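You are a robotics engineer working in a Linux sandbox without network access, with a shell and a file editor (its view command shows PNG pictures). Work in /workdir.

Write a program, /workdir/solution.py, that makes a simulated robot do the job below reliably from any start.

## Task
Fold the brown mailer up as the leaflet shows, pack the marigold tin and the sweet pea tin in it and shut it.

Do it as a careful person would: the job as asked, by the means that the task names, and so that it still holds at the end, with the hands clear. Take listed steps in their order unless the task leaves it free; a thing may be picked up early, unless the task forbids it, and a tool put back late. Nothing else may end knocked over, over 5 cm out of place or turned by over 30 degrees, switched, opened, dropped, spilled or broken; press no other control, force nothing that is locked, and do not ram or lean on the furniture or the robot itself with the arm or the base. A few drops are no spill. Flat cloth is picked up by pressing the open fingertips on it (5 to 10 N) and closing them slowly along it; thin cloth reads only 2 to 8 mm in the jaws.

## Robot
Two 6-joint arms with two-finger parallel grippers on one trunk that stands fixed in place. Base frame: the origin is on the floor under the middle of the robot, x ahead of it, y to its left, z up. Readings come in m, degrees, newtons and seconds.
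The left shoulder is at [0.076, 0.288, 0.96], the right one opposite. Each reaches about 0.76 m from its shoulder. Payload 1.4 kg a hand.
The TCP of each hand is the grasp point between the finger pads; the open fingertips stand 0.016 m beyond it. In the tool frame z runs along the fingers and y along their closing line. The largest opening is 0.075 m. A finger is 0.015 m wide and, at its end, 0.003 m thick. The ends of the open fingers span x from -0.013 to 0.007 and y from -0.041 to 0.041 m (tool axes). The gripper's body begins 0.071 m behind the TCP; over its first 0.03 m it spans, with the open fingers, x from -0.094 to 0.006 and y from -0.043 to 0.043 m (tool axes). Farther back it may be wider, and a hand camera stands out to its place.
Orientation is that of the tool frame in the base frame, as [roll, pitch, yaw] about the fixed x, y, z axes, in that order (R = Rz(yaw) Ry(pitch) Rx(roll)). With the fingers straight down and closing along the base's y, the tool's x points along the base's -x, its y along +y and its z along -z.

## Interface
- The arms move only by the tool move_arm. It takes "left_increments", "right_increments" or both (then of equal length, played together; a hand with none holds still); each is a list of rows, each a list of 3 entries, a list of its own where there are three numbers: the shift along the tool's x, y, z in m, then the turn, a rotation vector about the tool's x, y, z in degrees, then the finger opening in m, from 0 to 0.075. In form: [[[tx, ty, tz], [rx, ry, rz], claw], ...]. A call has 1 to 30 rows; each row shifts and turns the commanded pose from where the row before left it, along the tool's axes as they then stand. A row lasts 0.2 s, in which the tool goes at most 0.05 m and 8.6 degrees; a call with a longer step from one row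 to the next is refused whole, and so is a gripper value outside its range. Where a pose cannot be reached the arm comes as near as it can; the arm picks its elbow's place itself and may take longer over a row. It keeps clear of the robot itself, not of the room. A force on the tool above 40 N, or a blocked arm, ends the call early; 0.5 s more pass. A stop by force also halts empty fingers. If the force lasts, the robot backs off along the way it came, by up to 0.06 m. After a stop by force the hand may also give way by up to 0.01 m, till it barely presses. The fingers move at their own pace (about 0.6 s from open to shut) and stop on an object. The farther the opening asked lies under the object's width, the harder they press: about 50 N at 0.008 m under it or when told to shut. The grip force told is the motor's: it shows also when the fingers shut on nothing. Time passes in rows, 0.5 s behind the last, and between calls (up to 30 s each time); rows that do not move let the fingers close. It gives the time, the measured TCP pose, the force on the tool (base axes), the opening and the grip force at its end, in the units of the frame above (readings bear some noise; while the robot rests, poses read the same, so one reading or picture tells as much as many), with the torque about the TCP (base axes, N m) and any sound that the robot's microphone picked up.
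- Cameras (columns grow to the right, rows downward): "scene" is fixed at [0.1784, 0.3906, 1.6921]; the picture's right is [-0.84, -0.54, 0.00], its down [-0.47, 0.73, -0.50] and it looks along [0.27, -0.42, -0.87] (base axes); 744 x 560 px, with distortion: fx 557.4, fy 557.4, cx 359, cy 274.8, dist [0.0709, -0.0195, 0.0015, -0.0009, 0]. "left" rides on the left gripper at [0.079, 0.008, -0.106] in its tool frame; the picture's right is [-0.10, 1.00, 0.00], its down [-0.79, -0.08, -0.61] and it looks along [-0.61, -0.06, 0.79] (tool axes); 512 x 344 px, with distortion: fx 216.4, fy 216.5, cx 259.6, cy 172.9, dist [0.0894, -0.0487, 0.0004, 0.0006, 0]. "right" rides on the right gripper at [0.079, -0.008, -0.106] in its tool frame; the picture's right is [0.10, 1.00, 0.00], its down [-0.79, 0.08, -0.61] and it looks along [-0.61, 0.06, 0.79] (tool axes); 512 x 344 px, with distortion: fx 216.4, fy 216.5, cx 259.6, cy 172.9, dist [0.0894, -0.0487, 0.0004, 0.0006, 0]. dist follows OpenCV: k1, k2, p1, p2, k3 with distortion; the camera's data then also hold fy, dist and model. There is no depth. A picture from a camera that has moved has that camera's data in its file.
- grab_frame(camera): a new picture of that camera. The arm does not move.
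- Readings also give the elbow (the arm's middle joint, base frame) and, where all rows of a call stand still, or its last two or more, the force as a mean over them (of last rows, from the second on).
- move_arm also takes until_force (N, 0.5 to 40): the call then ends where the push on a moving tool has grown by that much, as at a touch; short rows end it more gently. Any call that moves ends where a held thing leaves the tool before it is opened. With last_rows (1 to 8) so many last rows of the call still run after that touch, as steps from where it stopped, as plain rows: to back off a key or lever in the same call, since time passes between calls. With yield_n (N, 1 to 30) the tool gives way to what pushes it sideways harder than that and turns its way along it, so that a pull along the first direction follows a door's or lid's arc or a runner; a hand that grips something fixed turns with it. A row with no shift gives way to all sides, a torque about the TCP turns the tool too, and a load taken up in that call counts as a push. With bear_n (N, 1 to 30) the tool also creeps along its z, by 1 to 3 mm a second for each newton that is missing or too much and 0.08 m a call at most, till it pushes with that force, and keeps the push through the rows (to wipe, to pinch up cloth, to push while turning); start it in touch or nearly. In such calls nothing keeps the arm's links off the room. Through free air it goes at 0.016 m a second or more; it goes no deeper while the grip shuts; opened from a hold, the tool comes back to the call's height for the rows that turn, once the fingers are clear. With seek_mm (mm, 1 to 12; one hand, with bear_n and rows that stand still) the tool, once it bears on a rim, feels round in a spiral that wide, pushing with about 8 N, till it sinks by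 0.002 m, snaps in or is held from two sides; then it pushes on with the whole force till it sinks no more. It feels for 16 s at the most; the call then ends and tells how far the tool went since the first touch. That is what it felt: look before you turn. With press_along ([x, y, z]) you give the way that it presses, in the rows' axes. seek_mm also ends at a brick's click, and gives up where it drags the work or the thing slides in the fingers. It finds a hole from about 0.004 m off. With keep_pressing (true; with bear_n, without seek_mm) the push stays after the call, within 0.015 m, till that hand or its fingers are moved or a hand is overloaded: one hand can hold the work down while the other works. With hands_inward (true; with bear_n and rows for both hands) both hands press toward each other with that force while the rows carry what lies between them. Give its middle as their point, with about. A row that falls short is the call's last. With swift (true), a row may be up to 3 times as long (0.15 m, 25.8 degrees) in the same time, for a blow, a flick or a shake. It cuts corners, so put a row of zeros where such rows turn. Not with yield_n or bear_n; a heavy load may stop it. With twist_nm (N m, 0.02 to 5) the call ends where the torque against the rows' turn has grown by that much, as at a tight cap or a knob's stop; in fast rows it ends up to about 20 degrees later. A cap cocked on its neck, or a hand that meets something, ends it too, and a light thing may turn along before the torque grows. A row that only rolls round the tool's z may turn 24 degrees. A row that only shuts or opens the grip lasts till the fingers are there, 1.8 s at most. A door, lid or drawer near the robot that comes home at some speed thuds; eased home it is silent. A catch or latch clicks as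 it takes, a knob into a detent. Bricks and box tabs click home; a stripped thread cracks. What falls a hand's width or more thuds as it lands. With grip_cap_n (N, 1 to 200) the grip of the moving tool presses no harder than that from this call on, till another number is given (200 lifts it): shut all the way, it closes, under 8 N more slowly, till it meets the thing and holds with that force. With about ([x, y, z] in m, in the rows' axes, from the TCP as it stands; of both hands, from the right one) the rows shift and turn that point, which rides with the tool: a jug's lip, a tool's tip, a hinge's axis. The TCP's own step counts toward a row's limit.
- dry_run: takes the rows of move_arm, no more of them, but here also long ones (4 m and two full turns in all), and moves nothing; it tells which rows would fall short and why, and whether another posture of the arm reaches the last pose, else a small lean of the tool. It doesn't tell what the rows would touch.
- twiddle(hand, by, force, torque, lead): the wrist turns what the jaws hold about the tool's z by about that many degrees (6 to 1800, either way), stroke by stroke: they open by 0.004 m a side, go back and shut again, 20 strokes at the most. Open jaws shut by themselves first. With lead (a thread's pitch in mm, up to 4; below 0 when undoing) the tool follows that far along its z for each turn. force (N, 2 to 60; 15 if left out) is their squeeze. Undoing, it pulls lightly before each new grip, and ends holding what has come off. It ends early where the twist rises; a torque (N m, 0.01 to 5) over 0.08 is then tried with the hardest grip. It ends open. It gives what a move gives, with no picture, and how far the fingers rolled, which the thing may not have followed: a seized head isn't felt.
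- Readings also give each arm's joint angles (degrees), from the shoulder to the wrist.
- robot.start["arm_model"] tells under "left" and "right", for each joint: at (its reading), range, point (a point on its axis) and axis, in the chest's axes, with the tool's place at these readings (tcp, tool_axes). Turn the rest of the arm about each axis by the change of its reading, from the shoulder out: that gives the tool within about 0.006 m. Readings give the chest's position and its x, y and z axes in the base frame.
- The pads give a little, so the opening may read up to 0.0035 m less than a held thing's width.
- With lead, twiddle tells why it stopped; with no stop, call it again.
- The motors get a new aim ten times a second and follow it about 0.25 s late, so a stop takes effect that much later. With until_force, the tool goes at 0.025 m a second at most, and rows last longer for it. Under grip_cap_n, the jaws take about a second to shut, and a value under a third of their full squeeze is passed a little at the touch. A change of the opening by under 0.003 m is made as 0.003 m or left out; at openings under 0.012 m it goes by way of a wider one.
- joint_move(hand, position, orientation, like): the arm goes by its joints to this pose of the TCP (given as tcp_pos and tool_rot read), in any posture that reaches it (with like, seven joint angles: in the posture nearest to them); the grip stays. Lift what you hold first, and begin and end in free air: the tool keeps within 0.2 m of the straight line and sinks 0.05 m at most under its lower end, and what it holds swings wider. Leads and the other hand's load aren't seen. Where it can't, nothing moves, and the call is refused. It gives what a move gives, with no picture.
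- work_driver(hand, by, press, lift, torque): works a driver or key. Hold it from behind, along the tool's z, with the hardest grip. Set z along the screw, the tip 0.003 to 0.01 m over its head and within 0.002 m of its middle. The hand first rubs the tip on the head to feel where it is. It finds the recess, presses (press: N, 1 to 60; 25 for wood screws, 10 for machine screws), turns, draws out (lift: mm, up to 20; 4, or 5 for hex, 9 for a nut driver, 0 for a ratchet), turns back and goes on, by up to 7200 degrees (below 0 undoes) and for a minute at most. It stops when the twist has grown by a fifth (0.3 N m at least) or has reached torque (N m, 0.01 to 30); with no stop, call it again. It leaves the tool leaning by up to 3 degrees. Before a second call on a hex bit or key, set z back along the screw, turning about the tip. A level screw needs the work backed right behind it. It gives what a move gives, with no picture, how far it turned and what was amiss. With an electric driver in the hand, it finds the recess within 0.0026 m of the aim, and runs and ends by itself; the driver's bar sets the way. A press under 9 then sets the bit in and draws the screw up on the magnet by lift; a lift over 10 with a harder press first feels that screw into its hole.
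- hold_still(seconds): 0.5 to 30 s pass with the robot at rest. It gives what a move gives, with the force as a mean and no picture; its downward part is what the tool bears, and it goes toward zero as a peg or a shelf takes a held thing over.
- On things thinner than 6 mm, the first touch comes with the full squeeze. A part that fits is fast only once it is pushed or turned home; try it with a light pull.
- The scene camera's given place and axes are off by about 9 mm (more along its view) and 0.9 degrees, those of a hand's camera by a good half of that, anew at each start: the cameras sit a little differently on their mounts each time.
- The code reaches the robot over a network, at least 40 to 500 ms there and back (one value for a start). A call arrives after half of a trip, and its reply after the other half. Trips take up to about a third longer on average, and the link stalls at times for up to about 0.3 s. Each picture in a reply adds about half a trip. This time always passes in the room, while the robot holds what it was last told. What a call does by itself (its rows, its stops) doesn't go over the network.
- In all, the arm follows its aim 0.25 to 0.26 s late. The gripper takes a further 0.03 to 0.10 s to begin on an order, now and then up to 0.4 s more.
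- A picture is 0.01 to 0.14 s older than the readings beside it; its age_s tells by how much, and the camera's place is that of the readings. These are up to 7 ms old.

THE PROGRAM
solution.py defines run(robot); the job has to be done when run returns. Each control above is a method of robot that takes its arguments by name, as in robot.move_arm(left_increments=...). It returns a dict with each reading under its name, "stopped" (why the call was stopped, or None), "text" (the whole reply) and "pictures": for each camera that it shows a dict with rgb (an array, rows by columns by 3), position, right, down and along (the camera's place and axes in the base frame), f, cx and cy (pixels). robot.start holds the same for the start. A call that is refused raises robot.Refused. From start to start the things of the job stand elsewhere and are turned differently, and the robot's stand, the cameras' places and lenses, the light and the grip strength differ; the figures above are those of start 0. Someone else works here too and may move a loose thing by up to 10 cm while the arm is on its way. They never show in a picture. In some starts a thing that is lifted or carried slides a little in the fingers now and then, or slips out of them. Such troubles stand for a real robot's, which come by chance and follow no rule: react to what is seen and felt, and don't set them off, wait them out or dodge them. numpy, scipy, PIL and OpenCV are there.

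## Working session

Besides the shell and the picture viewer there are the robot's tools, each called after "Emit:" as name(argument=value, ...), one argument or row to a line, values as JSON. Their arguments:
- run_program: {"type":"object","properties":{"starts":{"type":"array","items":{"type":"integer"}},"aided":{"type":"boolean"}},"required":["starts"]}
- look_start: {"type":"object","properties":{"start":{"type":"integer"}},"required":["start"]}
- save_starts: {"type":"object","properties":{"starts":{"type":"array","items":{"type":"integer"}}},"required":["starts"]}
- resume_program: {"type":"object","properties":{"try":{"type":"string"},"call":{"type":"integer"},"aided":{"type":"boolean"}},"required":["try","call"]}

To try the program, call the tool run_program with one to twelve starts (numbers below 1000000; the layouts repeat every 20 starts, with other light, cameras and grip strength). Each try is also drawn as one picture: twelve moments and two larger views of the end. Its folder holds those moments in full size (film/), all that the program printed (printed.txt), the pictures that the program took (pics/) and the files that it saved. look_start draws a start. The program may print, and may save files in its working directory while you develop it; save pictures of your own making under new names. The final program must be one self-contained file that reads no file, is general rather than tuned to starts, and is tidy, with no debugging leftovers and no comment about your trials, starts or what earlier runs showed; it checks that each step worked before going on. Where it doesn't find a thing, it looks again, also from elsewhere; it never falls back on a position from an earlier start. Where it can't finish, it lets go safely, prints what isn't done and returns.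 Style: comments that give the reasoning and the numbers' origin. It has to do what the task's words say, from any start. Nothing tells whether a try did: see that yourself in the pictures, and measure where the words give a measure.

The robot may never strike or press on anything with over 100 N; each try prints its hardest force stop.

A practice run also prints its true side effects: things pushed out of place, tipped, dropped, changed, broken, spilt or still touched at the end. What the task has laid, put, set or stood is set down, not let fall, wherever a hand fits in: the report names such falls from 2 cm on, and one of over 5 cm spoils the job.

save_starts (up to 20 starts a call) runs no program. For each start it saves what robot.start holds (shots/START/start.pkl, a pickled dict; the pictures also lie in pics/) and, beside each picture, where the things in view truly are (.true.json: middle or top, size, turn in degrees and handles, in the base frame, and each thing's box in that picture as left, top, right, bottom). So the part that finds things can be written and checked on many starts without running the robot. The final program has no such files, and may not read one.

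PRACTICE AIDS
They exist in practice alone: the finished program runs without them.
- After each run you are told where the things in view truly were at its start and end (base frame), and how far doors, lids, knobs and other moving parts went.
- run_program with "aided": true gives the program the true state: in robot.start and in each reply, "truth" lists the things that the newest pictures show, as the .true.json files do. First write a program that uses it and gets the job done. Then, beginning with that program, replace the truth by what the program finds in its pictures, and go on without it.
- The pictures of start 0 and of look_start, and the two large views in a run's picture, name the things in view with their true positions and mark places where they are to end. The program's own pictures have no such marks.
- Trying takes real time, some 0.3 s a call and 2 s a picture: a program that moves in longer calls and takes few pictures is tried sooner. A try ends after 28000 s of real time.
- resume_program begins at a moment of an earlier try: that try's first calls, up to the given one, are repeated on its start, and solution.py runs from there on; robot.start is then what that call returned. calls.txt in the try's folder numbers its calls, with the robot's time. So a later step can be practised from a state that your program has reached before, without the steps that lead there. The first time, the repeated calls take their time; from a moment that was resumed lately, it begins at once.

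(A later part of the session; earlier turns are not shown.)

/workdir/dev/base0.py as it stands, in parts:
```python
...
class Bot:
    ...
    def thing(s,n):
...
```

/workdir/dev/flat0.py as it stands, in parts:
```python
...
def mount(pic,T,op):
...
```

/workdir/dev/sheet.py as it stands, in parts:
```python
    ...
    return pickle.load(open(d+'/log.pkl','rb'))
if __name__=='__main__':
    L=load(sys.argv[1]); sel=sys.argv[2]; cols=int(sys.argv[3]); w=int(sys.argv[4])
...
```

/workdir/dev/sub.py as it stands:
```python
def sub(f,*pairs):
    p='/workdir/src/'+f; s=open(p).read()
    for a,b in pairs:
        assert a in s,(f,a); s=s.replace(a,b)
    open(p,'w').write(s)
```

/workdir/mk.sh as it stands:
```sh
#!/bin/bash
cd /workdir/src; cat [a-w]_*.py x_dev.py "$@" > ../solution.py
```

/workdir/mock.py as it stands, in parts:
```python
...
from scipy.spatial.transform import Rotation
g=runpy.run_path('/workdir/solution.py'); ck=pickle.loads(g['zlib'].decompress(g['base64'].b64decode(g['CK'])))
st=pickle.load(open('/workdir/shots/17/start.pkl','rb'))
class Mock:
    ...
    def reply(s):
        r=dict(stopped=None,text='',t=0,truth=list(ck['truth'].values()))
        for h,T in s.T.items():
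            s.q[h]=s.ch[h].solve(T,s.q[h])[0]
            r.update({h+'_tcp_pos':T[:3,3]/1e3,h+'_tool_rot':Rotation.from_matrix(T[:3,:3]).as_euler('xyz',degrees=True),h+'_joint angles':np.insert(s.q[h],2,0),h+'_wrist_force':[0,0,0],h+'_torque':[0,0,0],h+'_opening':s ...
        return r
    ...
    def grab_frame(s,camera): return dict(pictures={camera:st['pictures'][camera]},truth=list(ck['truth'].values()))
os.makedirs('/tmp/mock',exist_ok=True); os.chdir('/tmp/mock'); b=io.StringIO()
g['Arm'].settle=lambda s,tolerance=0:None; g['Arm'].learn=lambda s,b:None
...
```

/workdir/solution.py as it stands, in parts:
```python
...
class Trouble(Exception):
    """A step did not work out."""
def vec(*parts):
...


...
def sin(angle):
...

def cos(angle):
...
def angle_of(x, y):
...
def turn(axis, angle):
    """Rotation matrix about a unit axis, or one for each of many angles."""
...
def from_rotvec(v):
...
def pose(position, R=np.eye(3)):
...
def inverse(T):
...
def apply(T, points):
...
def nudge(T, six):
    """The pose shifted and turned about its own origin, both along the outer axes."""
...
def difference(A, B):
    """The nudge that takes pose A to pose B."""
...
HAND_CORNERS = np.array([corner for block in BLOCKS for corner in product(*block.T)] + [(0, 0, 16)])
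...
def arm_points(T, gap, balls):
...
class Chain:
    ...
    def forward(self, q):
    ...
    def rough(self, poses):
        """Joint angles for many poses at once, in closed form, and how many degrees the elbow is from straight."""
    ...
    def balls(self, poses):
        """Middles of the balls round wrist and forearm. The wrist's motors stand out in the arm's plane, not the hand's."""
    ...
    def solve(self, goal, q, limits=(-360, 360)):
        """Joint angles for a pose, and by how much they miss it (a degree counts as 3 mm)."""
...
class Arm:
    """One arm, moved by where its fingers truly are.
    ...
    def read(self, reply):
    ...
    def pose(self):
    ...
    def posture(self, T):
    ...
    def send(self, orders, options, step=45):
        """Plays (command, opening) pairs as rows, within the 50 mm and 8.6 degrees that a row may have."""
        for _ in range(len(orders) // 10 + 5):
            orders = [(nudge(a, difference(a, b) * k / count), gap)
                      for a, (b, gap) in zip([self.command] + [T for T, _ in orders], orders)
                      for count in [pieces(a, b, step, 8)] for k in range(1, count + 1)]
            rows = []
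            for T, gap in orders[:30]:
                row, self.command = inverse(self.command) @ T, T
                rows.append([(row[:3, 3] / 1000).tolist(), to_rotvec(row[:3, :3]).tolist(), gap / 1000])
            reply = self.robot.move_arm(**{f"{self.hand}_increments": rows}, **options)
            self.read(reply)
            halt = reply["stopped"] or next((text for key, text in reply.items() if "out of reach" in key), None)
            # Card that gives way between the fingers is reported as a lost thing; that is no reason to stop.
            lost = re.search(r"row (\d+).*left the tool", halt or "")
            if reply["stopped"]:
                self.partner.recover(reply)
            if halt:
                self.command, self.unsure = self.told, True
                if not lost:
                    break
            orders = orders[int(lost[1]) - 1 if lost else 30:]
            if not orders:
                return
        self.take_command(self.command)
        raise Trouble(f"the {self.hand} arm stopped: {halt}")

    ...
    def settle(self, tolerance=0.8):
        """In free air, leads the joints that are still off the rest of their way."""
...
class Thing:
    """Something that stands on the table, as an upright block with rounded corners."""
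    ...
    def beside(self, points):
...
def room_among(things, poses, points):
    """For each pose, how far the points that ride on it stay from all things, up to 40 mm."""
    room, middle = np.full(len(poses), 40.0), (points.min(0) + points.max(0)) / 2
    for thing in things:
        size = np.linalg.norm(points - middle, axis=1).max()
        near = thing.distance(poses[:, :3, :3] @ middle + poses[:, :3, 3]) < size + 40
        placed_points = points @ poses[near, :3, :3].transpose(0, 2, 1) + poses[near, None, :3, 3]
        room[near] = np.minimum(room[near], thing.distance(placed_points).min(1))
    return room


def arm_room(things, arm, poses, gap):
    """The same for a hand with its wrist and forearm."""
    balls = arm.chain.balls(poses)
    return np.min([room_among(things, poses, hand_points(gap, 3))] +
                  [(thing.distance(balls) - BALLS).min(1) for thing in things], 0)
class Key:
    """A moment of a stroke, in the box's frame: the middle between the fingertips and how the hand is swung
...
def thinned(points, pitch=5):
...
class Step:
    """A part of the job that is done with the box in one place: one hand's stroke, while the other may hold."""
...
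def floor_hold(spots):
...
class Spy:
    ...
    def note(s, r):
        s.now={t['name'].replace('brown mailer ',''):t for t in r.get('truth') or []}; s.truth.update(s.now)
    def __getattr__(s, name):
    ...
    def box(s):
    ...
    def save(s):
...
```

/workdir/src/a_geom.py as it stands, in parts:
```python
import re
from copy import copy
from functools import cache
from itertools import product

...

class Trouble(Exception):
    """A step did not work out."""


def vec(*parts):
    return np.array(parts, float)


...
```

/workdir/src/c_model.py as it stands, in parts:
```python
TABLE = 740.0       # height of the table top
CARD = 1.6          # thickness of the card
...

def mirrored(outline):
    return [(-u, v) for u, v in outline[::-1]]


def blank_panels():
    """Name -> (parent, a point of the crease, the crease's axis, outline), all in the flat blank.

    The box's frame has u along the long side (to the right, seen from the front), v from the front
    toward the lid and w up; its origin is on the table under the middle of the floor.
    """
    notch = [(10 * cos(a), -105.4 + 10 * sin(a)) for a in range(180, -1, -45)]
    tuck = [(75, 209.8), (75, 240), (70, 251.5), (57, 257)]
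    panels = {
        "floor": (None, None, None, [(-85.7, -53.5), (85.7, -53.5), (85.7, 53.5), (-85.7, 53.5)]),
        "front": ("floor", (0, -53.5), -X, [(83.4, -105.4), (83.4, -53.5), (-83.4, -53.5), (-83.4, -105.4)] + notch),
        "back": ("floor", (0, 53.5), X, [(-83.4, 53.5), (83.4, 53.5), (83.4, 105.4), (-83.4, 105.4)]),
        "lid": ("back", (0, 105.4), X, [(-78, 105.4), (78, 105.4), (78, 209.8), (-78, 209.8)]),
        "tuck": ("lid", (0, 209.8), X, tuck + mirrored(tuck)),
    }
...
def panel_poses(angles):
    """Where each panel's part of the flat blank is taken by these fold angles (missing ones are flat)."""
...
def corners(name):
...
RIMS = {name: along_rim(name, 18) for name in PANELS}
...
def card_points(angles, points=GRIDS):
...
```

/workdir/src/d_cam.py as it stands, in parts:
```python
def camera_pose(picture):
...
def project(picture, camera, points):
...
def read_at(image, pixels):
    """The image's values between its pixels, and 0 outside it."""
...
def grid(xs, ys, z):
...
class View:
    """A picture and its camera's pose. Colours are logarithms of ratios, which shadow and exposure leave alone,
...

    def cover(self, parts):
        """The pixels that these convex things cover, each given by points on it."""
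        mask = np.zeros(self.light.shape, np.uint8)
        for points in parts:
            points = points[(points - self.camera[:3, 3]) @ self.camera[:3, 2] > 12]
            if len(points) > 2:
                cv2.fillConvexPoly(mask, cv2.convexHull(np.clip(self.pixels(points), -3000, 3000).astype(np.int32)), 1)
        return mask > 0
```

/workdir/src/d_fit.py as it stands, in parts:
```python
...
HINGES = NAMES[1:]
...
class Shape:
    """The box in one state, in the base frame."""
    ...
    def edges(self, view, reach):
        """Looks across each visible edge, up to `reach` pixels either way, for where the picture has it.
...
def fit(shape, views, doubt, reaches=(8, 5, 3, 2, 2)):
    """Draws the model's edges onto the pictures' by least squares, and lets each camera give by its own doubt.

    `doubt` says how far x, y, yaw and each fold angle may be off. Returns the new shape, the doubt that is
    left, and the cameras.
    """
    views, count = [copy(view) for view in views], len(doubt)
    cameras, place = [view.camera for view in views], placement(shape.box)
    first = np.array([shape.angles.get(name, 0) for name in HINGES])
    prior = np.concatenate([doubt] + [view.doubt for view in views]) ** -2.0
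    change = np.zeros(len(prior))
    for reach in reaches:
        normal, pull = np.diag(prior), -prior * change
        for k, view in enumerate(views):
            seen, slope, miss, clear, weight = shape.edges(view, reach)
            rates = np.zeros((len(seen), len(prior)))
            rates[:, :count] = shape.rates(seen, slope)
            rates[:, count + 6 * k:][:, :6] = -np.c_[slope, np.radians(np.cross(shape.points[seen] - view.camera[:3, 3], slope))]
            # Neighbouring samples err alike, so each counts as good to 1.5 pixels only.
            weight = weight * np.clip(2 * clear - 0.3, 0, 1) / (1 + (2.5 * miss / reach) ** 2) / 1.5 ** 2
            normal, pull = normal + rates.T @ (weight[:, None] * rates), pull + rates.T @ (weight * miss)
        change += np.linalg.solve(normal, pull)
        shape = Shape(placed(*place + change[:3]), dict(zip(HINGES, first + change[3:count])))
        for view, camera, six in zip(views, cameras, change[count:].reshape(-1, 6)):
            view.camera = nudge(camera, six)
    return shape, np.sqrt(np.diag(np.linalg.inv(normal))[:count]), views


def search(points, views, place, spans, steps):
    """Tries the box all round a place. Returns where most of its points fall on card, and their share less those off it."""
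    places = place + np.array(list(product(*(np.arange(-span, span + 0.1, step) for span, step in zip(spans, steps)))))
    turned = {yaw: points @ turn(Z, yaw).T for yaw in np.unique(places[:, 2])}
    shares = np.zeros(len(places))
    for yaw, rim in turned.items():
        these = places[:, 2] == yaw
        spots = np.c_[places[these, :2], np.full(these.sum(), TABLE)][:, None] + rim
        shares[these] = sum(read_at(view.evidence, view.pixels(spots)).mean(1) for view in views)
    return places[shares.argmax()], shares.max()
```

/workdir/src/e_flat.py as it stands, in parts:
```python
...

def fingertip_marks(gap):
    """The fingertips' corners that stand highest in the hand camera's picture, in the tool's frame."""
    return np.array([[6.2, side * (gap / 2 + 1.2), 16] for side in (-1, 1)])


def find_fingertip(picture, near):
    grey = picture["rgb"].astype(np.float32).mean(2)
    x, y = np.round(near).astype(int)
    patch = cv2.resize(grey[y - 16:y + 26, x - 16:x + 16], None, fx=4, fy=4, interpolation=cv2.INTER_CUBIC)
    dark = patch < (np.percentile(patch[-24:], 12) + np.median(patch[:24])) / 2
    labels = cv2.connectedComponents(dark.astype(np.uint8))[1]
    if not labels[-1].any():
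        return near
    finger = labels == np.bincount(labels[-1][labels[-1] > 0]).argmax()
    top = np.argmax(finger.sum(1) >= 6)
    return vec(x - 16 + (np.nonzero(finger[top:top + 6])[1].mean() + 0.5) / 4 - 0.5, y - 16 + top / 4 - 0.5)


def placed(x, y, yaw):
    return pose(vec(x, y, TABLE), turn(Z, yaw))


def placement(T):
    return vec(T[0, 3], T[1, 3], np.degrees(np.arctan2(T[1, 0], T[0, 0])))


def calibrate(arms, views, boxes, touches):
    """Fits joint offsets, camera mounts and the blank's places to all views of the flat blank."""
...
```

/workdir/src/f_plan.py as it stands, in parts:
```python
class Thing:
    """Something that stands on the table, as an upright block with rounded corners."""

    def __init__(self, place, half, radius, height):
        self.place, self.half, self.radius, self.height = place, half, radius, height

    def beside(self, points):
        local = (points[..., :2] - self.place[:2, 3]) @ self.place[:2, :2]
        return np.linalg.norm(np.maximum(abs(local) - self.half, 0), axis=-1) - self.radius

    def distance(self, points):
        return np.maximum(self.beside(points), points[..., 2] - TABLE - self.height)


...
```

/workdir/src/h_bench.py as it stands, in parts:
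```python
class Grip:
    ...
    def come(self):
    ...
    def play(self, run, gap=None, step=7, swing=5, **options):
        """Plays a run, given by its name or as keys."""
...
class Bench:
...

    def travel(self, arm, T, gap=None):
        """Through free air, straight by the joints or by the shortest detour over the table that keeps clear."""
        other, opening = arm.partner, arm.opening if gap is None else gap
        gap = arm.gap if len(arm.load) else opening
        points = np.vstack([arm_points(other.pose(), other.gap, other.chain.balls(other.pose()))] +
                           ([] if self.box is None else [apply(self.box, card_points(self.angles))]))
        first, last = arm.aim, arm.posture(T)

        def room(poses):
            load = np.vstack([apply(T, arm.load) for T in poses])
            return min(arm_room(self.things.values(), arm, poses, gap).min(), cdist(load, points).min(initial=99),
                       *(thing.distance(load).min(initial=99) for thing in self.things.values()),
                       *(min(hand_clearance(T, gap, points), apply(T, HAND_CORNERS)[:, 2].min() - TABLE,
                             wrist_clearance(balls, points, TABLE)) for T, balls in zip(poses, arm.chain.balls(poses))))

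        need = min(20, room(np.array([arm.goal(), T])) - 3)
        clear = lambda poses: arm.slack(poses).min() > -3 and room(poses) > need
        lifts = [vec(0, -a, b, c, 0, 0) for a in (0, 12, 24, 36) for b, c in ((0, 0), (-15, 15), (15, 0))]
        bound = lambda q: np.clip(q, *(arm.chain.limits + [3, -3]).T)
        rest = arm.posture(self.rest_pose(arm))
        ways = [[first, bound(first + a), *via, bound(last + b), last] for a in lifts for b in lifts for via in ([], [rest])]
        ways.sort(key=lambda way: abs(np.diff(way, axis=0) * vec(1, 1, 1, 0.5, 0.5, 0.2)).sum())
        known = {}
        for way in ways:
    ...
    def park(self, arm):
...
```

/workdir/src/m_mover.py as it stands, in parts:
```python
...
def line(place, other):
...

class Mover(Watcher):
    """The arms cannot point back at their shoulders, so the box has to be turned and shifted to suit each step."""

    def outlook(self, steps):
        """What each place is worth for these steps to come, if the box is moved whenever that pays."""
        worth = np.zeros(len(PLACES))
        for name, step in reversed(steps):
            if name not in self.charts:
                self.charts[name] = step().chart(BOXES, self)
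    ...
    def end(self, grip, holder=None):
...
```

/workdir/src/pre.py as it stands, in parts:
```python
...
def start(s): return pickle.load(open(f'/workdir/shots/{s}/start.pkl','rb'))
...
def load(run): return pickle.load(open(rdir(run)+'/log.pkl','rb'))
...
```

View /tmp/a.png

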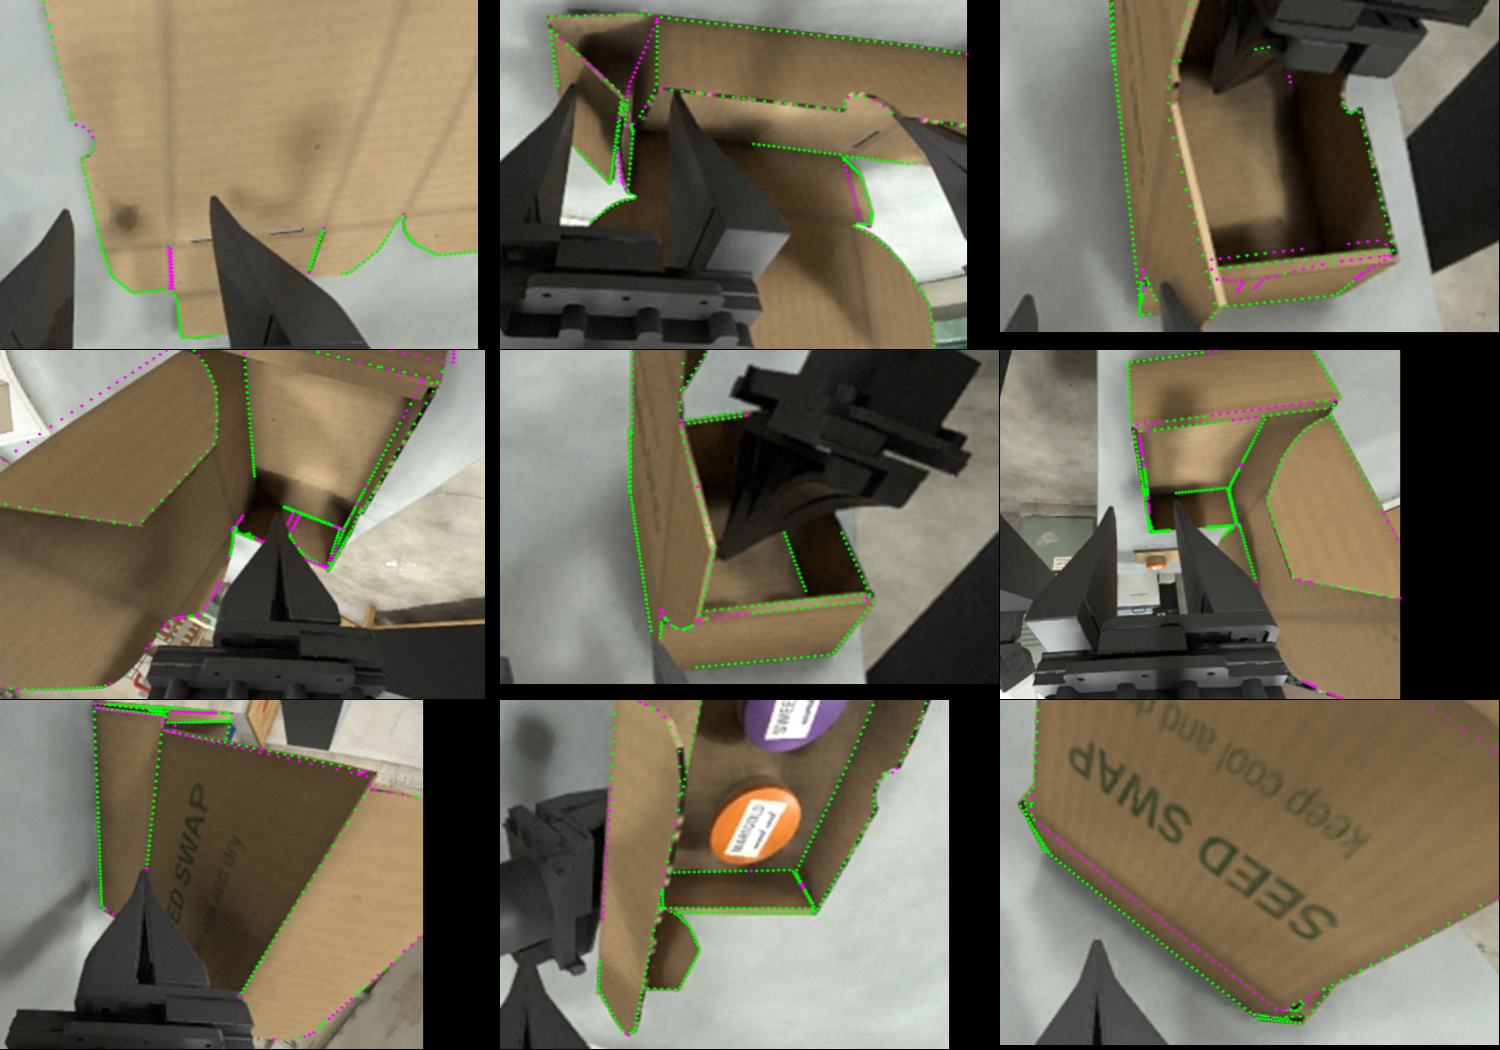

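```bash
cd /workdir; python3 - <<'E'
exec(open('/workdir/dev/sub.py').read())
s=open('/workdir/src/e_flat.py').read()
s=s[s.index('def fingertip_marks'):s.index('def placed')]
open('/workdir/src/e_flat.py','w').write(s+'''def calibrate(shots, touches, box):
    """Fits the arms' joint offsets, camera mounts and finger lengths, and returns the flat blank's place.

    A shot is (arm, joints, camera as seen in the blank's frame, its information, fingertips' marks and pixels, picture),
    a touch is (arm, joints, the tool's point that was on the card).
    """
    arms = list(dict.fromkeys(shot[0] for shot in shots))
    spread = np.tile([1.5, 1.5, 1.5, 2.5, 2.5, 2.5, 4, 4, 4, 0.7, 0.7, 0.7, 2], len(arms))     # by the robot's data sheet

    def misses(x):
        for arm, own in zip(arms, x[3:].reshape(-1, 13)):
            arm.offset, arm.mount, arm.extra = own[:6], nudge(arm.given_mount, own[6:12]), own[12]
        out = [x[3:] / spread]
        for arm, q, camera, weights, marks, pixels, picture in shots:
            out.append(weights @ difference(arm.chain.forward(q + arm.offset) @ arm.mount, placed(*x[:3]) @ camera))
            out.append((project(picture, arm.mount, marks) - pixels).ravel() / 1.5)
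        for arm, q, point in touches:
            out.append([(apply(arm.chain.forward(q + arm.offset), point + arm.extra * Z)[2] - TABLE - CARD) / 0.3])
        return np.concatenate(out)

    first = [placement(box)] + [np.r_[arm.offset, difference(arm.given_mount, arm.mount), arm.extra] for arm in arms]
    best = least_squares(misses, np.concatenate(first), loss="soft_l1", f_scale=2).x
    misses(best)
    return placed(*best[:3])


''')
sub('c_model.py',('def mirrored(','''def placed(x, y, yaw):
    return pose(vec(x, y, TABLE), turn(Z, yaw))


def placement(T):
    return vec(T[0, 3], T[1, 3], angle_of(T[0, 0], T[1, 0]))


def mirrored('''),('(10 * cos(a), -105.4 + 10 * sin(a))','(9 * cos(a), -105.4 + 9 * sin(a))'))
sub('d_fit.py',('''Returns the new shape, the doubt that is
    left, and the cameras.''','''Returns the new shape, the covariance of all
    that was fitted, and the views with their cameras set right.'''),('np.sqrt(np.diag(np.linalg.inv(normal))[:count])','np.linalg.inv(normal)'))
s=open('/workdir/src/d_fit.py').read(); s=s[:s.index('def search')]
open('/workdir/src/d_fit.py','w').write(s+'''def search(views, image, points, place, spans, steps, signs=1):
    """Tries a pattern of points all round a place. Returns where the images that `image` draws from the views
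    are highest at the points (lowest, where the sign is negative), and the sum of each view's mean there."""
    xs, ys, yaws = (at + np.arange(-span, span + 0.1, step) for at, span, step in zip(place, spans, steps))
    images, spots = [image(view) for view in views], grid(xs, ys, TABLE)[:, :, None]
    shares = np.array([sum((read_at(image, view.pixels(spots + points @ turn(Z, yaw).T)) * signs).mean(2)
                           for view, image in zip(views, images)) for yaw in yaws])
    yaw, x, y = np.unravel_index(shares.argmax(), shares.shape)
    return vec(xs[x], ys[y], yaws[yaw]), shares.max()


''')
sub('d_cam.py',('''    def cover(self''','''    def discount(self, bare):
        """Floor, wood and print may look like card, so its colour only counts in front of the bare table."""
        picture, (height, width) = self.picture, self.light.shape
        matrix = np.array([[picture["f"], 0, picture["cx"]], [0, picture["fy"], picture["cy"]], Z])
        pixels = grid(np.arange(1.5, height, 4), np.arange(1.5, width, 4), 0)[..., 1::-1]
        flat = cv2.undistortPoints(pixels.reshape(-1, 1, 2).copy(), matrix, np.array(picture["dist"]))[:, 0]
        rays = np.c_[flat, np.ones(len(flat))] @ self.camera[:3, :3].T
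        spots = self.camera[:3, 3] + rays * (TABLE - self.camera[2, 3]) / np.minimum(rays[:, 2:], -1e-3)
        self.evidence = np.minimum(self.card, cv2.resize(bare(spots).reshape(pixels.shape[:2]).astype(np.float32), (width, height)))

    def cover(self'''))
sub('h_bench.py',('''    def travel(self, arm, T, gap=None):
        """Through free air, straight by the joints or by the shortest detour over the table that keeps clear."""
        other, opening = arm.partner, arm.opening if gap is None else gap
        gap = arm.gap if len(arm.load) else opening
        points = np.vstack([arm_points(other.pose(), other.gap, other.chain.balls(other.pose()))] +
                           ([] if self.box is None else [apply(self.box, card_points(self.angles))]))
        first, last = arm.aim, arm.posture(T)

        def room(poses):
''','''    def room_for(self, arm, gap):
        """A function that tells how clear the arm and its load keep of everything, at the worst of some poses."""
        other = arm.partner
        points = np.vstack([arm_points(other.pose(), other.gap, other.chain.balls(other.pose()))] +
                           ([] if self.box is None else [apply(self.box, card_points(self.angles))]))

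        def room(poses):
'''),('''        need = min(20''','''        return room

    def travel(self, arm, T, gap=None):
        """Through free air, straight by the joints or by the shortest detour over the table that keeps clear."""
        opening = arm.opening if gap is None else gap
        room, first, last = self.room_for(arm, arm.gap if len(arm.load) else opening), arm.aim, arm.posture(T)
        need = min(20'''))
E
cat > src/l_watch.py <<'E'
def sightings(arm, target, distances):
    """Tool poses that have the target above the fingers in the hand's picture: from all round, in all rolls."""
    camera = arm.mount @ pose(0 * Z, turn(X, 18))
    axes = np.array([turn(Z, way) @ turn(Y, 180 - slant) @ turn(Z, roll)
                     for way in range(0, 360, 30) for slant in (10, 27, 44) for roll in range(0, 360, 30)])
    return np.concatenate([pose(target - distance * axes[:, :, 2], axes) @ inverse(camera) for distance in distances])


class Watcher(Bench):
    """Takes the pictures, and keeps what is known of the box up to date."""

    def __init__(self, robot):
        super().__init__(robot)
        self.scene, self.casts = camera_pose(robot.start["pictures"]["scene"]), {}
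        self.doubts = dict(scene=(15, 1.5), left=(15, 4), right=(15, 4))      # in mm and degrees, till calibrated

    def look(self, camera):
        picture, arm = self.robot.grab_frame(camera=camera)["pictures"][camera], self.arms.get(camera)
        parts = [part for each in self.arms.values() for part in each.parts(each is not arm)]
        view = View(picture, arm.pose() @ arm.mount if arm else self.scene, self.doubts[camera], parts, self.casts.get(camera))
        self.casts[camera] = view.cast
        view.discount(lambda spots: np.all([spots[:, 0] > self.edge, np.linalg.norm(spots[:, :2] - (350, 100), axis=1) < 650] +
                                           [thing.beside(spots) > 12 for thing in self.things.values()], 0))
        return view

    def look_at(self, target, arms=None, distances=(300, 370, 450), liking=lambda arm, poses: 0, room=35):
        """Takes a picture from the best of the poses in reach: near, liked, and not far from where the arm is."""
        choices = []
        for arm in arms or self.arms.values():
            poses = sightings(arm, target, distances)
            slack = arm.slack(poses)
            poses, slack = poses[slack > 2], slack[slack > 2]
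            far = np.linalg.norm((poses @ arm.mount)[:, :3, 3] - target, axis=1)
            way = abs(arm.chain.rough(poses)[0] - arm.aim) @ vec(1, 1, 1, 0.5, 0.5, 0.2)
            merits = np.minimum(slack, 8) - far / 20 - way / 40 + liking(arm, poses)
            choices += [(merit, arm, T) for merit, T in zip(merits, poses)]
        rooms = {arm: self.room_for(arm, 75) for arm in self.arms.values()}
        for _, arm, T in sorted(choices, key=lambda choice: -choice[0]):
            if rooms[arm](T[None]) > room and apply(T, HAND_CORNERS)[:, 2].min() > TABLE + 50:
                self.travel(arm, T, 75)
                return arm, self.look(arm.hand)
        raise Trouble("no hand can get a view")


E
cat > src/l_xsurvey.py <<'E'
FLAT = thinned(card_points({}), 22)
FIXED = np.full(3 + len(HINGES), 1e-3)


class Surveyor(Watcher):
    """Finds what is on the table, and measures the robot against the flat blank."""

    def survey(self):
        self.find_blank()
        shots, touches, scenes = [], [], []
        for arm in self.arms.values():
            self.park(arm.partner)
            for distances in [(340, 420)] * 2 + [(210, 260, 340)] * 6:
                self.add_shot(arm, distances, shots)
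                self.box = calibrate(shots, touches, self.box)
            scenes.append(self.look("scene"))
            touches.append(self.touch(arm))
            self.box = calibrate(shots, touches, self.box)
            self.doubts[arm.hand] = (1, 0.25)
        self.shots, self.touches = shots, touches

    def find_blank(self):
        views = [self.look("scene")]
        for arm in self.arms.values():
            self.park(arm)
        for x, y in ((330, 150), (330, 400), (330, -150), (450, 100)):
            arm, view = self.look_at(vec(x, y, TABLE), distances=(400, 460), liking=lambda arm, poses: -poses[:, 0, 3] / 20)
            views += [view, self.look("scene")]
            self.park(arm)
            place = search(views, lambda view: view.card, FLAT, (380, 100, 0), (210, 420, 174), (21, 21, 12))[0]
            found = [self.blank_in(view, place) for view in views]
            place, share = max(found, key=lambda pair: pair[1])
            if share > 0.6:
                self.box = placed(*place)
                # Till the leaflet is found, the hands keep to this side of the blank's far end.
                self.things["leaflet"] = Thing(placed(place[0] + 500, place[1], 0), vec(300, 600), 0, 330)
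                return
        raise Trouble("the mailer is nowhere to be seen")

    def blank_in(self, view, near):
        """Where one view has the blank, and the share of it that it shows there."""
        for spans, steps in (((64, 64, 16), (8, 8, 4)), ((9, 9, 4), (3, 3, 1))):
            near, share = search([view], lambda view: view.card, FLAT, near, spans, steps)
        return near, share

    def camera_on_blank(self, view):
        """The view's camera in the blank's frame and the covariance of that, or None if it does not show the blank."""
        place, share = self.blank_in(view, placement(self.box))
        view.camera = self.box @ inverse(placed(*place)) @ view.camera
        view.doubt = np.repeat((15, 4), 3)
        shape, covariance, (view,) = fit(Shape(self.box, {}), [view], FIXED, (14, 10, 7, 5, 3, 2, 2))
        clear, weight = shape.edges(view, 2)[3:]
        self.note = (share, weight.sum(), (clear * weight).sum())
        if share > 0.25 and (clear * weight).sum() > 0.5 * weight.sum() > 30:
            return inverse(self.box) @ view.camera, covariance[-6:, -6:]
        return None

    def add_shot(self, arm, distances, shots):
        """Looks at the blank in a posture that differs as much as may be from the earlier ones."""
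        earlier = np.array([arm.chain.home] + [shot[1] for shot in shots if shot[0] is arm])
        unlike = lambda arm, poses: cdist(*(q * vec(1, 1, 1, 1, 1, 0.35) for q in (arm.chain.rough(poses)[0], earlier))).min(1) / 3
        view = self.look_at(apply(self.box, 30 * Y), [arm], distances, unlike)[1]
        seen = self.camera_on_blank(view)
        if seen:
            # The joints' play adds about 1 mm and 0.3 degrees to what the picture leaves open.
            weights = np.linalg.inv(np.linalg.cholesky(seen[1] + np.diag(np.repeat((1, 0.3), 3) ** 2)))
            marks = fingertip_marks(arm.gap)
            pixels = [find_fingertip(view.picture, near) for near in project(view.picture, arm.mount, marks)]
            shots.append((arm, arm.q, seen[0], weights, marks, pixels, view.picture))

    def touch(self, arm):
        """Sets the shut fingertips lightly on the card, which tells their length."""
        stroke = floor_hold(product((-110, 0, 110), (-30, 30)))
        plan = Step({}, stroke, hands=[arm.hand]).plan(self.box, self, -100)
        grip = plan[1]
        grip.come()
        grip.play("near", step=20, free=True)
        arm.settle()
        grip.play([Key(CARD * Z, force=-4 * Z)], step=3)
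        touch = arm, arm.q, apply(inverse(grip.chosen), apply(grip.chosen, 16 * Z) * [1, 1, 0])
        grip.play("away", step=10)
        return touch


E
sed -i 's/^class Mover(Watcher)/class Mover(Surveyor)/' src/m_mover.py
cat > dev/mockbot.py <<'E'
# kinematic stand-in with drawn pictures: catches Python errors before a real try
import sys,os,pickle,runpy,io,contextlib,numpy as np,cv2,time,glob,json
from scipy.spatial.transform import Rotation
g=runpy.run_path('/workdir/solution.py')['run'].__globals__; globals().update({k:v for k,v in g.items() if not k.startswith('__')})
class Mock:
    mock=True; Refused=Exception
    def __init__(s,n):
        s.st=st=pickle.load(open(f'/workdir/shots/{n}/start.pkl','rb')); s.start=st; s.T={}; s.q={}; s.op={}; s.ch={}; s.mount={}; s.t=0; s.calls=0; s.npics=0; s.tr={}
        for f in glob.glob(f'/workdir/shots/{n}/pics/*.true.json'):
            t=json.load(open(f)); s.tr.update({x['name']:x for x in (t if isinstance(t,list) else t.get('things',t))})
        for h in('left','right'): a=Arm(s,h); s.T[h],s.q[h],s.op[h],s.ch[h],s.mount[h]=a.told,a.q,.075,a.chain,a.mount
        m=s.tr['brown mailer']; s.box=placed(m['centre'][0]*1e3,m['centre'][1]*1e3,m['yaw']); s.angles={}; st['truth']=list(s.tr.values())
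    def reply(s):
        r=dict(stopped=None,text='',t=s.t,truth=list(s.tr.values())); s.calls+=1
        for h,T in s.T.items():
            s.q[h]=s.ch[h].solve(T,s.q[h])[0]
            r.update({h+'_tcp_pos':T[:3,3]/1e3,h+'_tool_rot':Rotation.from_matrix(T[:3,:3]).as_euler('xyz',degrees=True),h+'_joint angles':np.insert(s.q[h],2,0),h+'_wrist_force':[0,0,0],h+'_torque':[0,0,0],h+'_opening':s.op[h],h+'_grasp_force':0})
        return r
    def move_arm(s,**kw):
        for h in s.T:
            for t,r,o in kw.get(h+'_increments',[]):
                assert np.linalg.norm(t)<=.05 and np.linalg.norm(r)<=8.6 and 0<=o<=.075,(t,r,o)
                s.T[h]=s.T[h]@pose(np.array(t)*1e3,from_rotvec(r)); s.op[h]=o; s.q[h]=s.ch[h].solve(s.T[h],s.q[h])[0]; s.t+=.2
        s.t+=.8; return s.reply()
    def joint_move(s,hand,position,orientation,**kw):
        s.T[hand]=pose(np.array(position)*1e3,Rotation.from_euler('xyz',orientation,degrees=True).as_matrix()); return s.reply()
    def hold_still(s,**kw): s.t+=kw['seconds']; return s.reply()
    def dry_run(s,**kw): return {}
    def grab_frame(s,camera):
        p=dict(s.st['pictures'][camera]); s.npics+=1
        if camera!='scene':
            C=s.T[camera]@s.mount[camera]; p.update(position=C[:3,3]/1e3,right=C[:3,0],down=C[:3,1],along=C[:3,2]); im=np.full_like(p['rgb'],190)
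            def poly(P,col):
                P=P[(P-C[:3,3])@C[:3,2]>15]
                if len(P)>2: cv2.fillPoly(im,[np.round(8*np.clip(project(p,C,P),-3000,3000)).astype(np.int32)],col,cv2.LINE_AA,3)
            for n,T in panel_poses(s.angles).items(): poly(apply(s.box@T,RIMS[n]),(200,168,130))
            p['rgb']=im
        return dict(pictures={camera:p},truth=list(s.tr.values()))
os.makedirs('/tmp/mock',exist_ok=True); os.chdir('/tmp/mock')
Arm.settle=lambda s,tolerance=0:None; Arm.learn=lambda s,b:None; Arm.command_for=lambda s,q,push:s.chain.forward(q)
if __name__=='__main__':
  for n in map(int,sys.argv[1:] or[17]):
    M=Mock(n); t=time.time()
    try: run(M)
    except Exception:
        import traceback; e=sys.exc_info(); print([(f.name,f.line[:100]) for f in traceback.extract_tb(e[2])][-3:],repr(e[1]))
    print('mock',n,'sim %.0f s, %d calls, %d pics, cpu %.0f s'%(M.t,M.calls,M.npics,time.time()-t))
E
cat > src/t5.py <<'E'
def run(robot):
    R=Spy(robot); B=Surveyor(R); R.arms=B.arms; notes=[]; cb=B.camera_on_blank
    def cob(v): r=cb(v); notes.append('%.1f/%.0f/%.0f%s'%(*B.note,'' if r else '!')); return r
    B.camera_on_blank=cob
    try:
        B.survey(); print(*notes); print('box',placement(B.box),placement(R.box()))
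        for a in B.arms.values():
            d=np.array([difference(a.chain.forward(s[1]+a.offset)@a.mount,B.box@s[2]) for s in B.shots if s[0] is a])
            print(a.offset,difference(a.given_mount,a.mount),'%.1f'%a.extra,'rms',np.round(np.sqrt((d**2).mean(0)),2).tolist())
        c=B.box[:3,3]; R.tag='things'
        for a in B.arms.values(): B.park(a)
        L,Rt=B.arms.values()
        for t,a in(((230,80,0),L),((-120,50,0),L),((90,-300,0),Rt),((230,-120,0),Rt)):
            B.park(a.partner); B.look_at(c+t,[a],(340,400,460))
        B.park(Rt); B.look('scene')
        pickle.dump(dict(box=B.box,casts=B.casts,shots=[(s[0].hand,*s[1:]) for s in B.shots],touches=[(s[0].hand,*s[1:]) for s in B.touches],arms={h:(a.offset,a.mount,a.extra) for h,a in B.arms.items()}),open('cal.pkl','wb'))
    finally: R.save()
E
./mk.sh t5.py; python3 dev/mockbot.py 17 19 2 1
```

```text
0.8/349/290 0.7/360/301 0.4/195/153 0.6/217/183 0.6/252/200 0.5/197/169 0.7/201/173 0.5/258/202 0.7/248/194 0.7/244/193 0.6/195/149 0.7/241/193 0.6/199/158 0.6/250/206 0.7/243/194 0.6/211/187
box [359.5  71.8 -77.8] [356.   76.  -76.7]
[ 0.7  0.6 -1.3  0.6  0.2 -0.8] [ 4.1 -3.4  2.2 -0.1  0.2 -0.8] 0.2 rms [1.43, 2.87, 1.65, 0.11, 0.26, 0.12]
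[-0.6 -0.1  0.4 -0.2  0.  -2.1] [-1.   5.4 -0.8 -0.1 -0.1  2.2] 0.0 rms [1.07, 0.87, 0.32, 0.09, 0.17, 0.09]
mock 17 sim 235 s, 54 calls, 26 pics, cpu 10 s
[('calibrate', 'best = least_squares(misses, np.concatenate(first), loss="soft_l1", f_scale=2).x'), ('inner', 'return func(*args, **kwargs)'), ('least_squares', 'raise ValueError("Residuals are not finite in the initial point.")')] ValueError('Residuals are not finite in the initial point.')
mock 19 sim 96 s, 25 calls, 13 pics, cpu 4 s
0.8/308/239 0.8/297/235 0.6/243/200 0.6/216/177 0.6/197/161 0.7/233/193 0.6/203/164 0.6/195/163 0.8/261/207 0.7/258/203 0.6/224/175 0.6/253/203 0.6/196/154 0.7/244/186 0.7/257/216 0.6/225/176
box [289.8 256.6 -85.9] [290. 258. -86.]
[ 0.4 -0.2 -0.   0.2 -0.1  2.6] [-2.1  8.7  0.9 -0.1  0.1  1.9] -0.0 rms [2.37, 2.73, 1.18, 0.31, 0.29, 0.12]
[-0.   0.   0.1 -0.  -0.1 -1. ] [-1.2  1.9 -0.8  0.  -0.   0.9] 0.0 rms [0.67, 0.75, 0.43, 0.09, 0.1, 0.06]
mock 2 sim 211 s, 52 calls, 26 pics, cpu 12 s
[('add_shot', 'view = self.look_at(apply(self.box, 30 * Y), [arm], distances, unlike)[1]'), ('look_at', 'self.travel(arm, T, 75)'), ('travel', 'raise Trouble(f"there is no free way for the {arm.hand} hand")')] Trouble('there is no free way for the left hand')
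mock 1 sim 28 s, 8 calls, 5 pics, cpu 2 s/workdir/solution.py:769: RuntimeWarning: Mean of empty slice.
  return vec(x - 16 + (np.nonzero(finger[top:top + 6])[1].mean() + 0.5) / 4 - 0.5, y - 16 + top / 4 - 0.5)
numpy/_core/_methods.py:144: RuntimeWarning: invalid value encountered in scalar divide
  ret = ret.dtype.type(ret / rcount)
```

```bash
cd /workdir; python3 - <<'E'
exec(open('/workdir/dev/sub.py').read())
sub('e_flat.py',('''def find_fingertip(picture, near):
''','''def find_fingertip(picture, near):
    """The top of the dark finger that reaches up to about this pixel, or None."""
'''),('''    dark = patch < (np.percentile(patch[-24:], 12) + np.median(patch[:24])) / 2
    labels = cv2.connectedComponents(dark.astype(np.uint8))[1]
    if not labels[-1].any():
        return near
''','''    dark, light = np.percentile(patch[-24:], 12), np.median(patch[:24])
    labels = cv2.connectedComponents((patch < (dark + light) / 2).astype(np.uint8))[1]
    if light < 1.4 * dark or not labels[-1].any():
        return None
'''),('''    top = np.argmax(finger.sum(1) >= 6)
''','''    top = np.argmax(finger.sum(1) >= 6)
    if top == 0:
        return None
'''))
sub('l_xsurvey.py',('''            shots.append((arm, arm.q, seen[0], weights, marks, pixels, view.picture))
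''','''            found = [pixel is not None for pixel in pixels]
            shots.append((arm, arm.q, seen[0], weights, marks[found], np.reshape(list(compress(pixels, found)), (-1, 2)), view.picture))
'''),('vec(300, 600), 0, 330)','vec(300, 600), 0, 330, 0.3)'))
sub('a_geom.py',('import product','import compress, product'),('from copy','from contextlib import suppress\nfrom copy'),('class Trouble(Exception):\n    """A step did not work out."""\n','class Trouble(Exception):\n    """A step did not work out."""\n\n\nclass NoWay(Trouble):\n    """A move could not be planned; nothing has moved."""\n'))
sub('h_bench.py',('raise Trouble(f"there is no free way','raise NoWay(f"there is no free way'))
sub('l_watch.py',('''                self.travel(arm, T, 75)
                return arm, self.look(arm.hand)
''','''                with suppress(NoWay):
                    self.travel(arm, T, 75)
                    return arm, self.look(arm.hand)
'''))
sub('f_plan.py',('as an upright block with rounded corners."""','as a block with rounded corners, whose sides may lean back."""'),('radius, height):\n        self.place, self.half, self.radius, self.height = place, half, radius, height','radius, height, lean=0):\n        self.place, self.half, self.radius, self.height, self.lean = place, half, radius, height, lean'),('        return np.maximum(self.beside(points), points[..., 2] - TABLE - self.height)','        up = points[..., 2] - TABLE\n        return np.maximum(self.beside(points) + self.lean * up, up - self.height)'),
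('''        return np.linalg.norm(np.maximum(abs(local) - self.half, 0), axis=-1) - self.radius''','''        out = abs(local) - self.half
        return np.linalg.norm(np.maximum(out, 0), axis=-1) + np.minimum(out.max(-1), 0) - self.radius'''))
s=open('/workdir/dev/mockbot.py').read().replace("            p['rgb']=im","            for sd in(-1,1): poly(apply(s.T[camera],[(6.2,sd*(s.op[camera]*500+y),z) for y,z in((0,16),(2.4,16),(25,-45),(0,-45))]),(50,50,50))\n            p['rgb']=im")
open('/workdir/dev/mockbot.py','w').write(s)
E
./mk.sh t5.py; python3 dev/mockbot.py 17 19 1 6
```

```text
0.8/348/289 0.7/343/291 0.6/217/179 0.5/249/201 0.6/244/196 0.6/186/160 0.6/190/162 0.6/194/161 0.7/242/193 0.7/233/184 0.6/204/160 0.6/244/206 0.6/241/192 0.6/202/161 0.6/265/219 0.6/254/210
box [355.3  75.9 -77. ] [356.   76.  -76.7]
[ 0.1 -0.2  0.2 -0.   0.   0. ] [-0.6 -0.   0.4  0.   0.   0. ] 0.0 rms [0.62, 0.44, 0.21, 0.05, 0.09, 0.07]
[ 0.1 -0.1  0.1  0.   0.  -0. ] [-0.7  0.1  0.1 -0.   0.   0.1] 0.0 rms [0.5, 0.42, 0.22, 0.05, 0.1, 0.04]
mock 17 sim 192 s, 49 calls, 26 pics, cpu 8 s
0.8/316/246 0.7/344/278 0.6/173/151 0.6/122/93 0.6/191/169 0.6/207/170 0.6/231/195 0.6/216/181 0.7/241/189 0.7/331/276 0.6/239/190 0.7/256/207 0.6/257/208 0.6/199/153 0.6/237/185 0.6/217/181
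box [474.7 218.9 -94. ] [475.  219.  -94.6]
[ 0.  -0.1  0.1  0.   0.  -0.1] [-0.7 -0.1  0.4  0.1  0.  -0.2] 0.0 rms [0.75, 0.43, 0.15, 0.06, 0.13, 0.06]
[ 0.  -0.   0.1 -0.1  0.  -0. ] [-0.6  0.   0.4 -0.   0.  -0. ] -0.0 rms [0.3, 0.3, 0.38, 0.05, 0.06, 0.02]
mock 19 sim 227 s, 52 calls, 26 pics, cpu 9 s
0.8/349/290 0.7/300/250 0.6/192/164 0.6/249/208 0.6/177/139 0.5/196/153 0.6/238/201 0.6/215/190 0.8/329/274 0.6/256/209 0.6/208/162 0.6/210/181 0.6/244/205 0.6/261/212 0.6/247/209 0.5/225/167
box [205. 174. -76.] [205.  174.  -76.1]
[-0.  -0.3  0.2 -0.1  0.   0.1] [-0.6 -0.2  0.  -0.1  0.1 -0. ] 0.0 rms [0.43, 0.57, 0.34, 0.09, 0.08, 0.06]
[ 0.   0.  -0.1  0.1  0.  -0. ] [-0.7  0.2  0.1  0.   0.1  0. ] 0.0 rms [0.44, 0.52, 0.28, 0.08, 0.09, 0.05]
[('<module>', 'try: run(M)'), ('run', 'B.park(a.partner); B.look_at(c+t,[a],(340,400,460))'), ('look_at', 'raise Trouble("no hand can get a view")')] Trouble('no hand can get a view')
mock 1 sim 173 s, 42 calls, 22 pics, cpu 12 s
0.8/358/288 0.8/325/256 0.7/232/189 0.6/205/170 0.6/188/164 0.7/256/200 0.6/235/201 0.6/194/160 0.7/252/207 0.7/333/277 0.8/308/239 0.6/244/194 0.6/256/200 0.6/262/213 0.6/227/181 0.7/262/209
box [ 438.4  223.4 -109. ] [ 439.   224.  -109.3]
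[ 0.1 -0.2  0.2 -0.1  0.1 -0. ] [-0.6 -0.1  0.5  0.1 -0.  -0.1] 0.0 rms [0.38, 0.58, 0.16, 0.08, 0.07, 0.08]
[ 0.  -0.1  0.1  0.   0.   0.1] [-0.7  0.2  0.1  0.1  0.  -0. ] 0.0 rms [0.42, 0.24, 0.39, 0.07, 0.09, 0.04]
mock 6 sim 196 s, 48 calls, 26 pics, cpu 9 s
```

```bash
cd /workdir; sed -i 's/^            B.park(a.partner); B.look_at(c+t,\[a\],(340,400,460))/            B.park(a.partner); B.look_at(np.maximum(c+t,(200,-999,0)),[a],(340,400,460))/' src/t5.py; ./mk.sh t5.py; python3 dev/mockbot.py 1 | tail -1
```

```text
mock 1 sim 196 s, 48 calls, 26 pics, cpu 12 s
```

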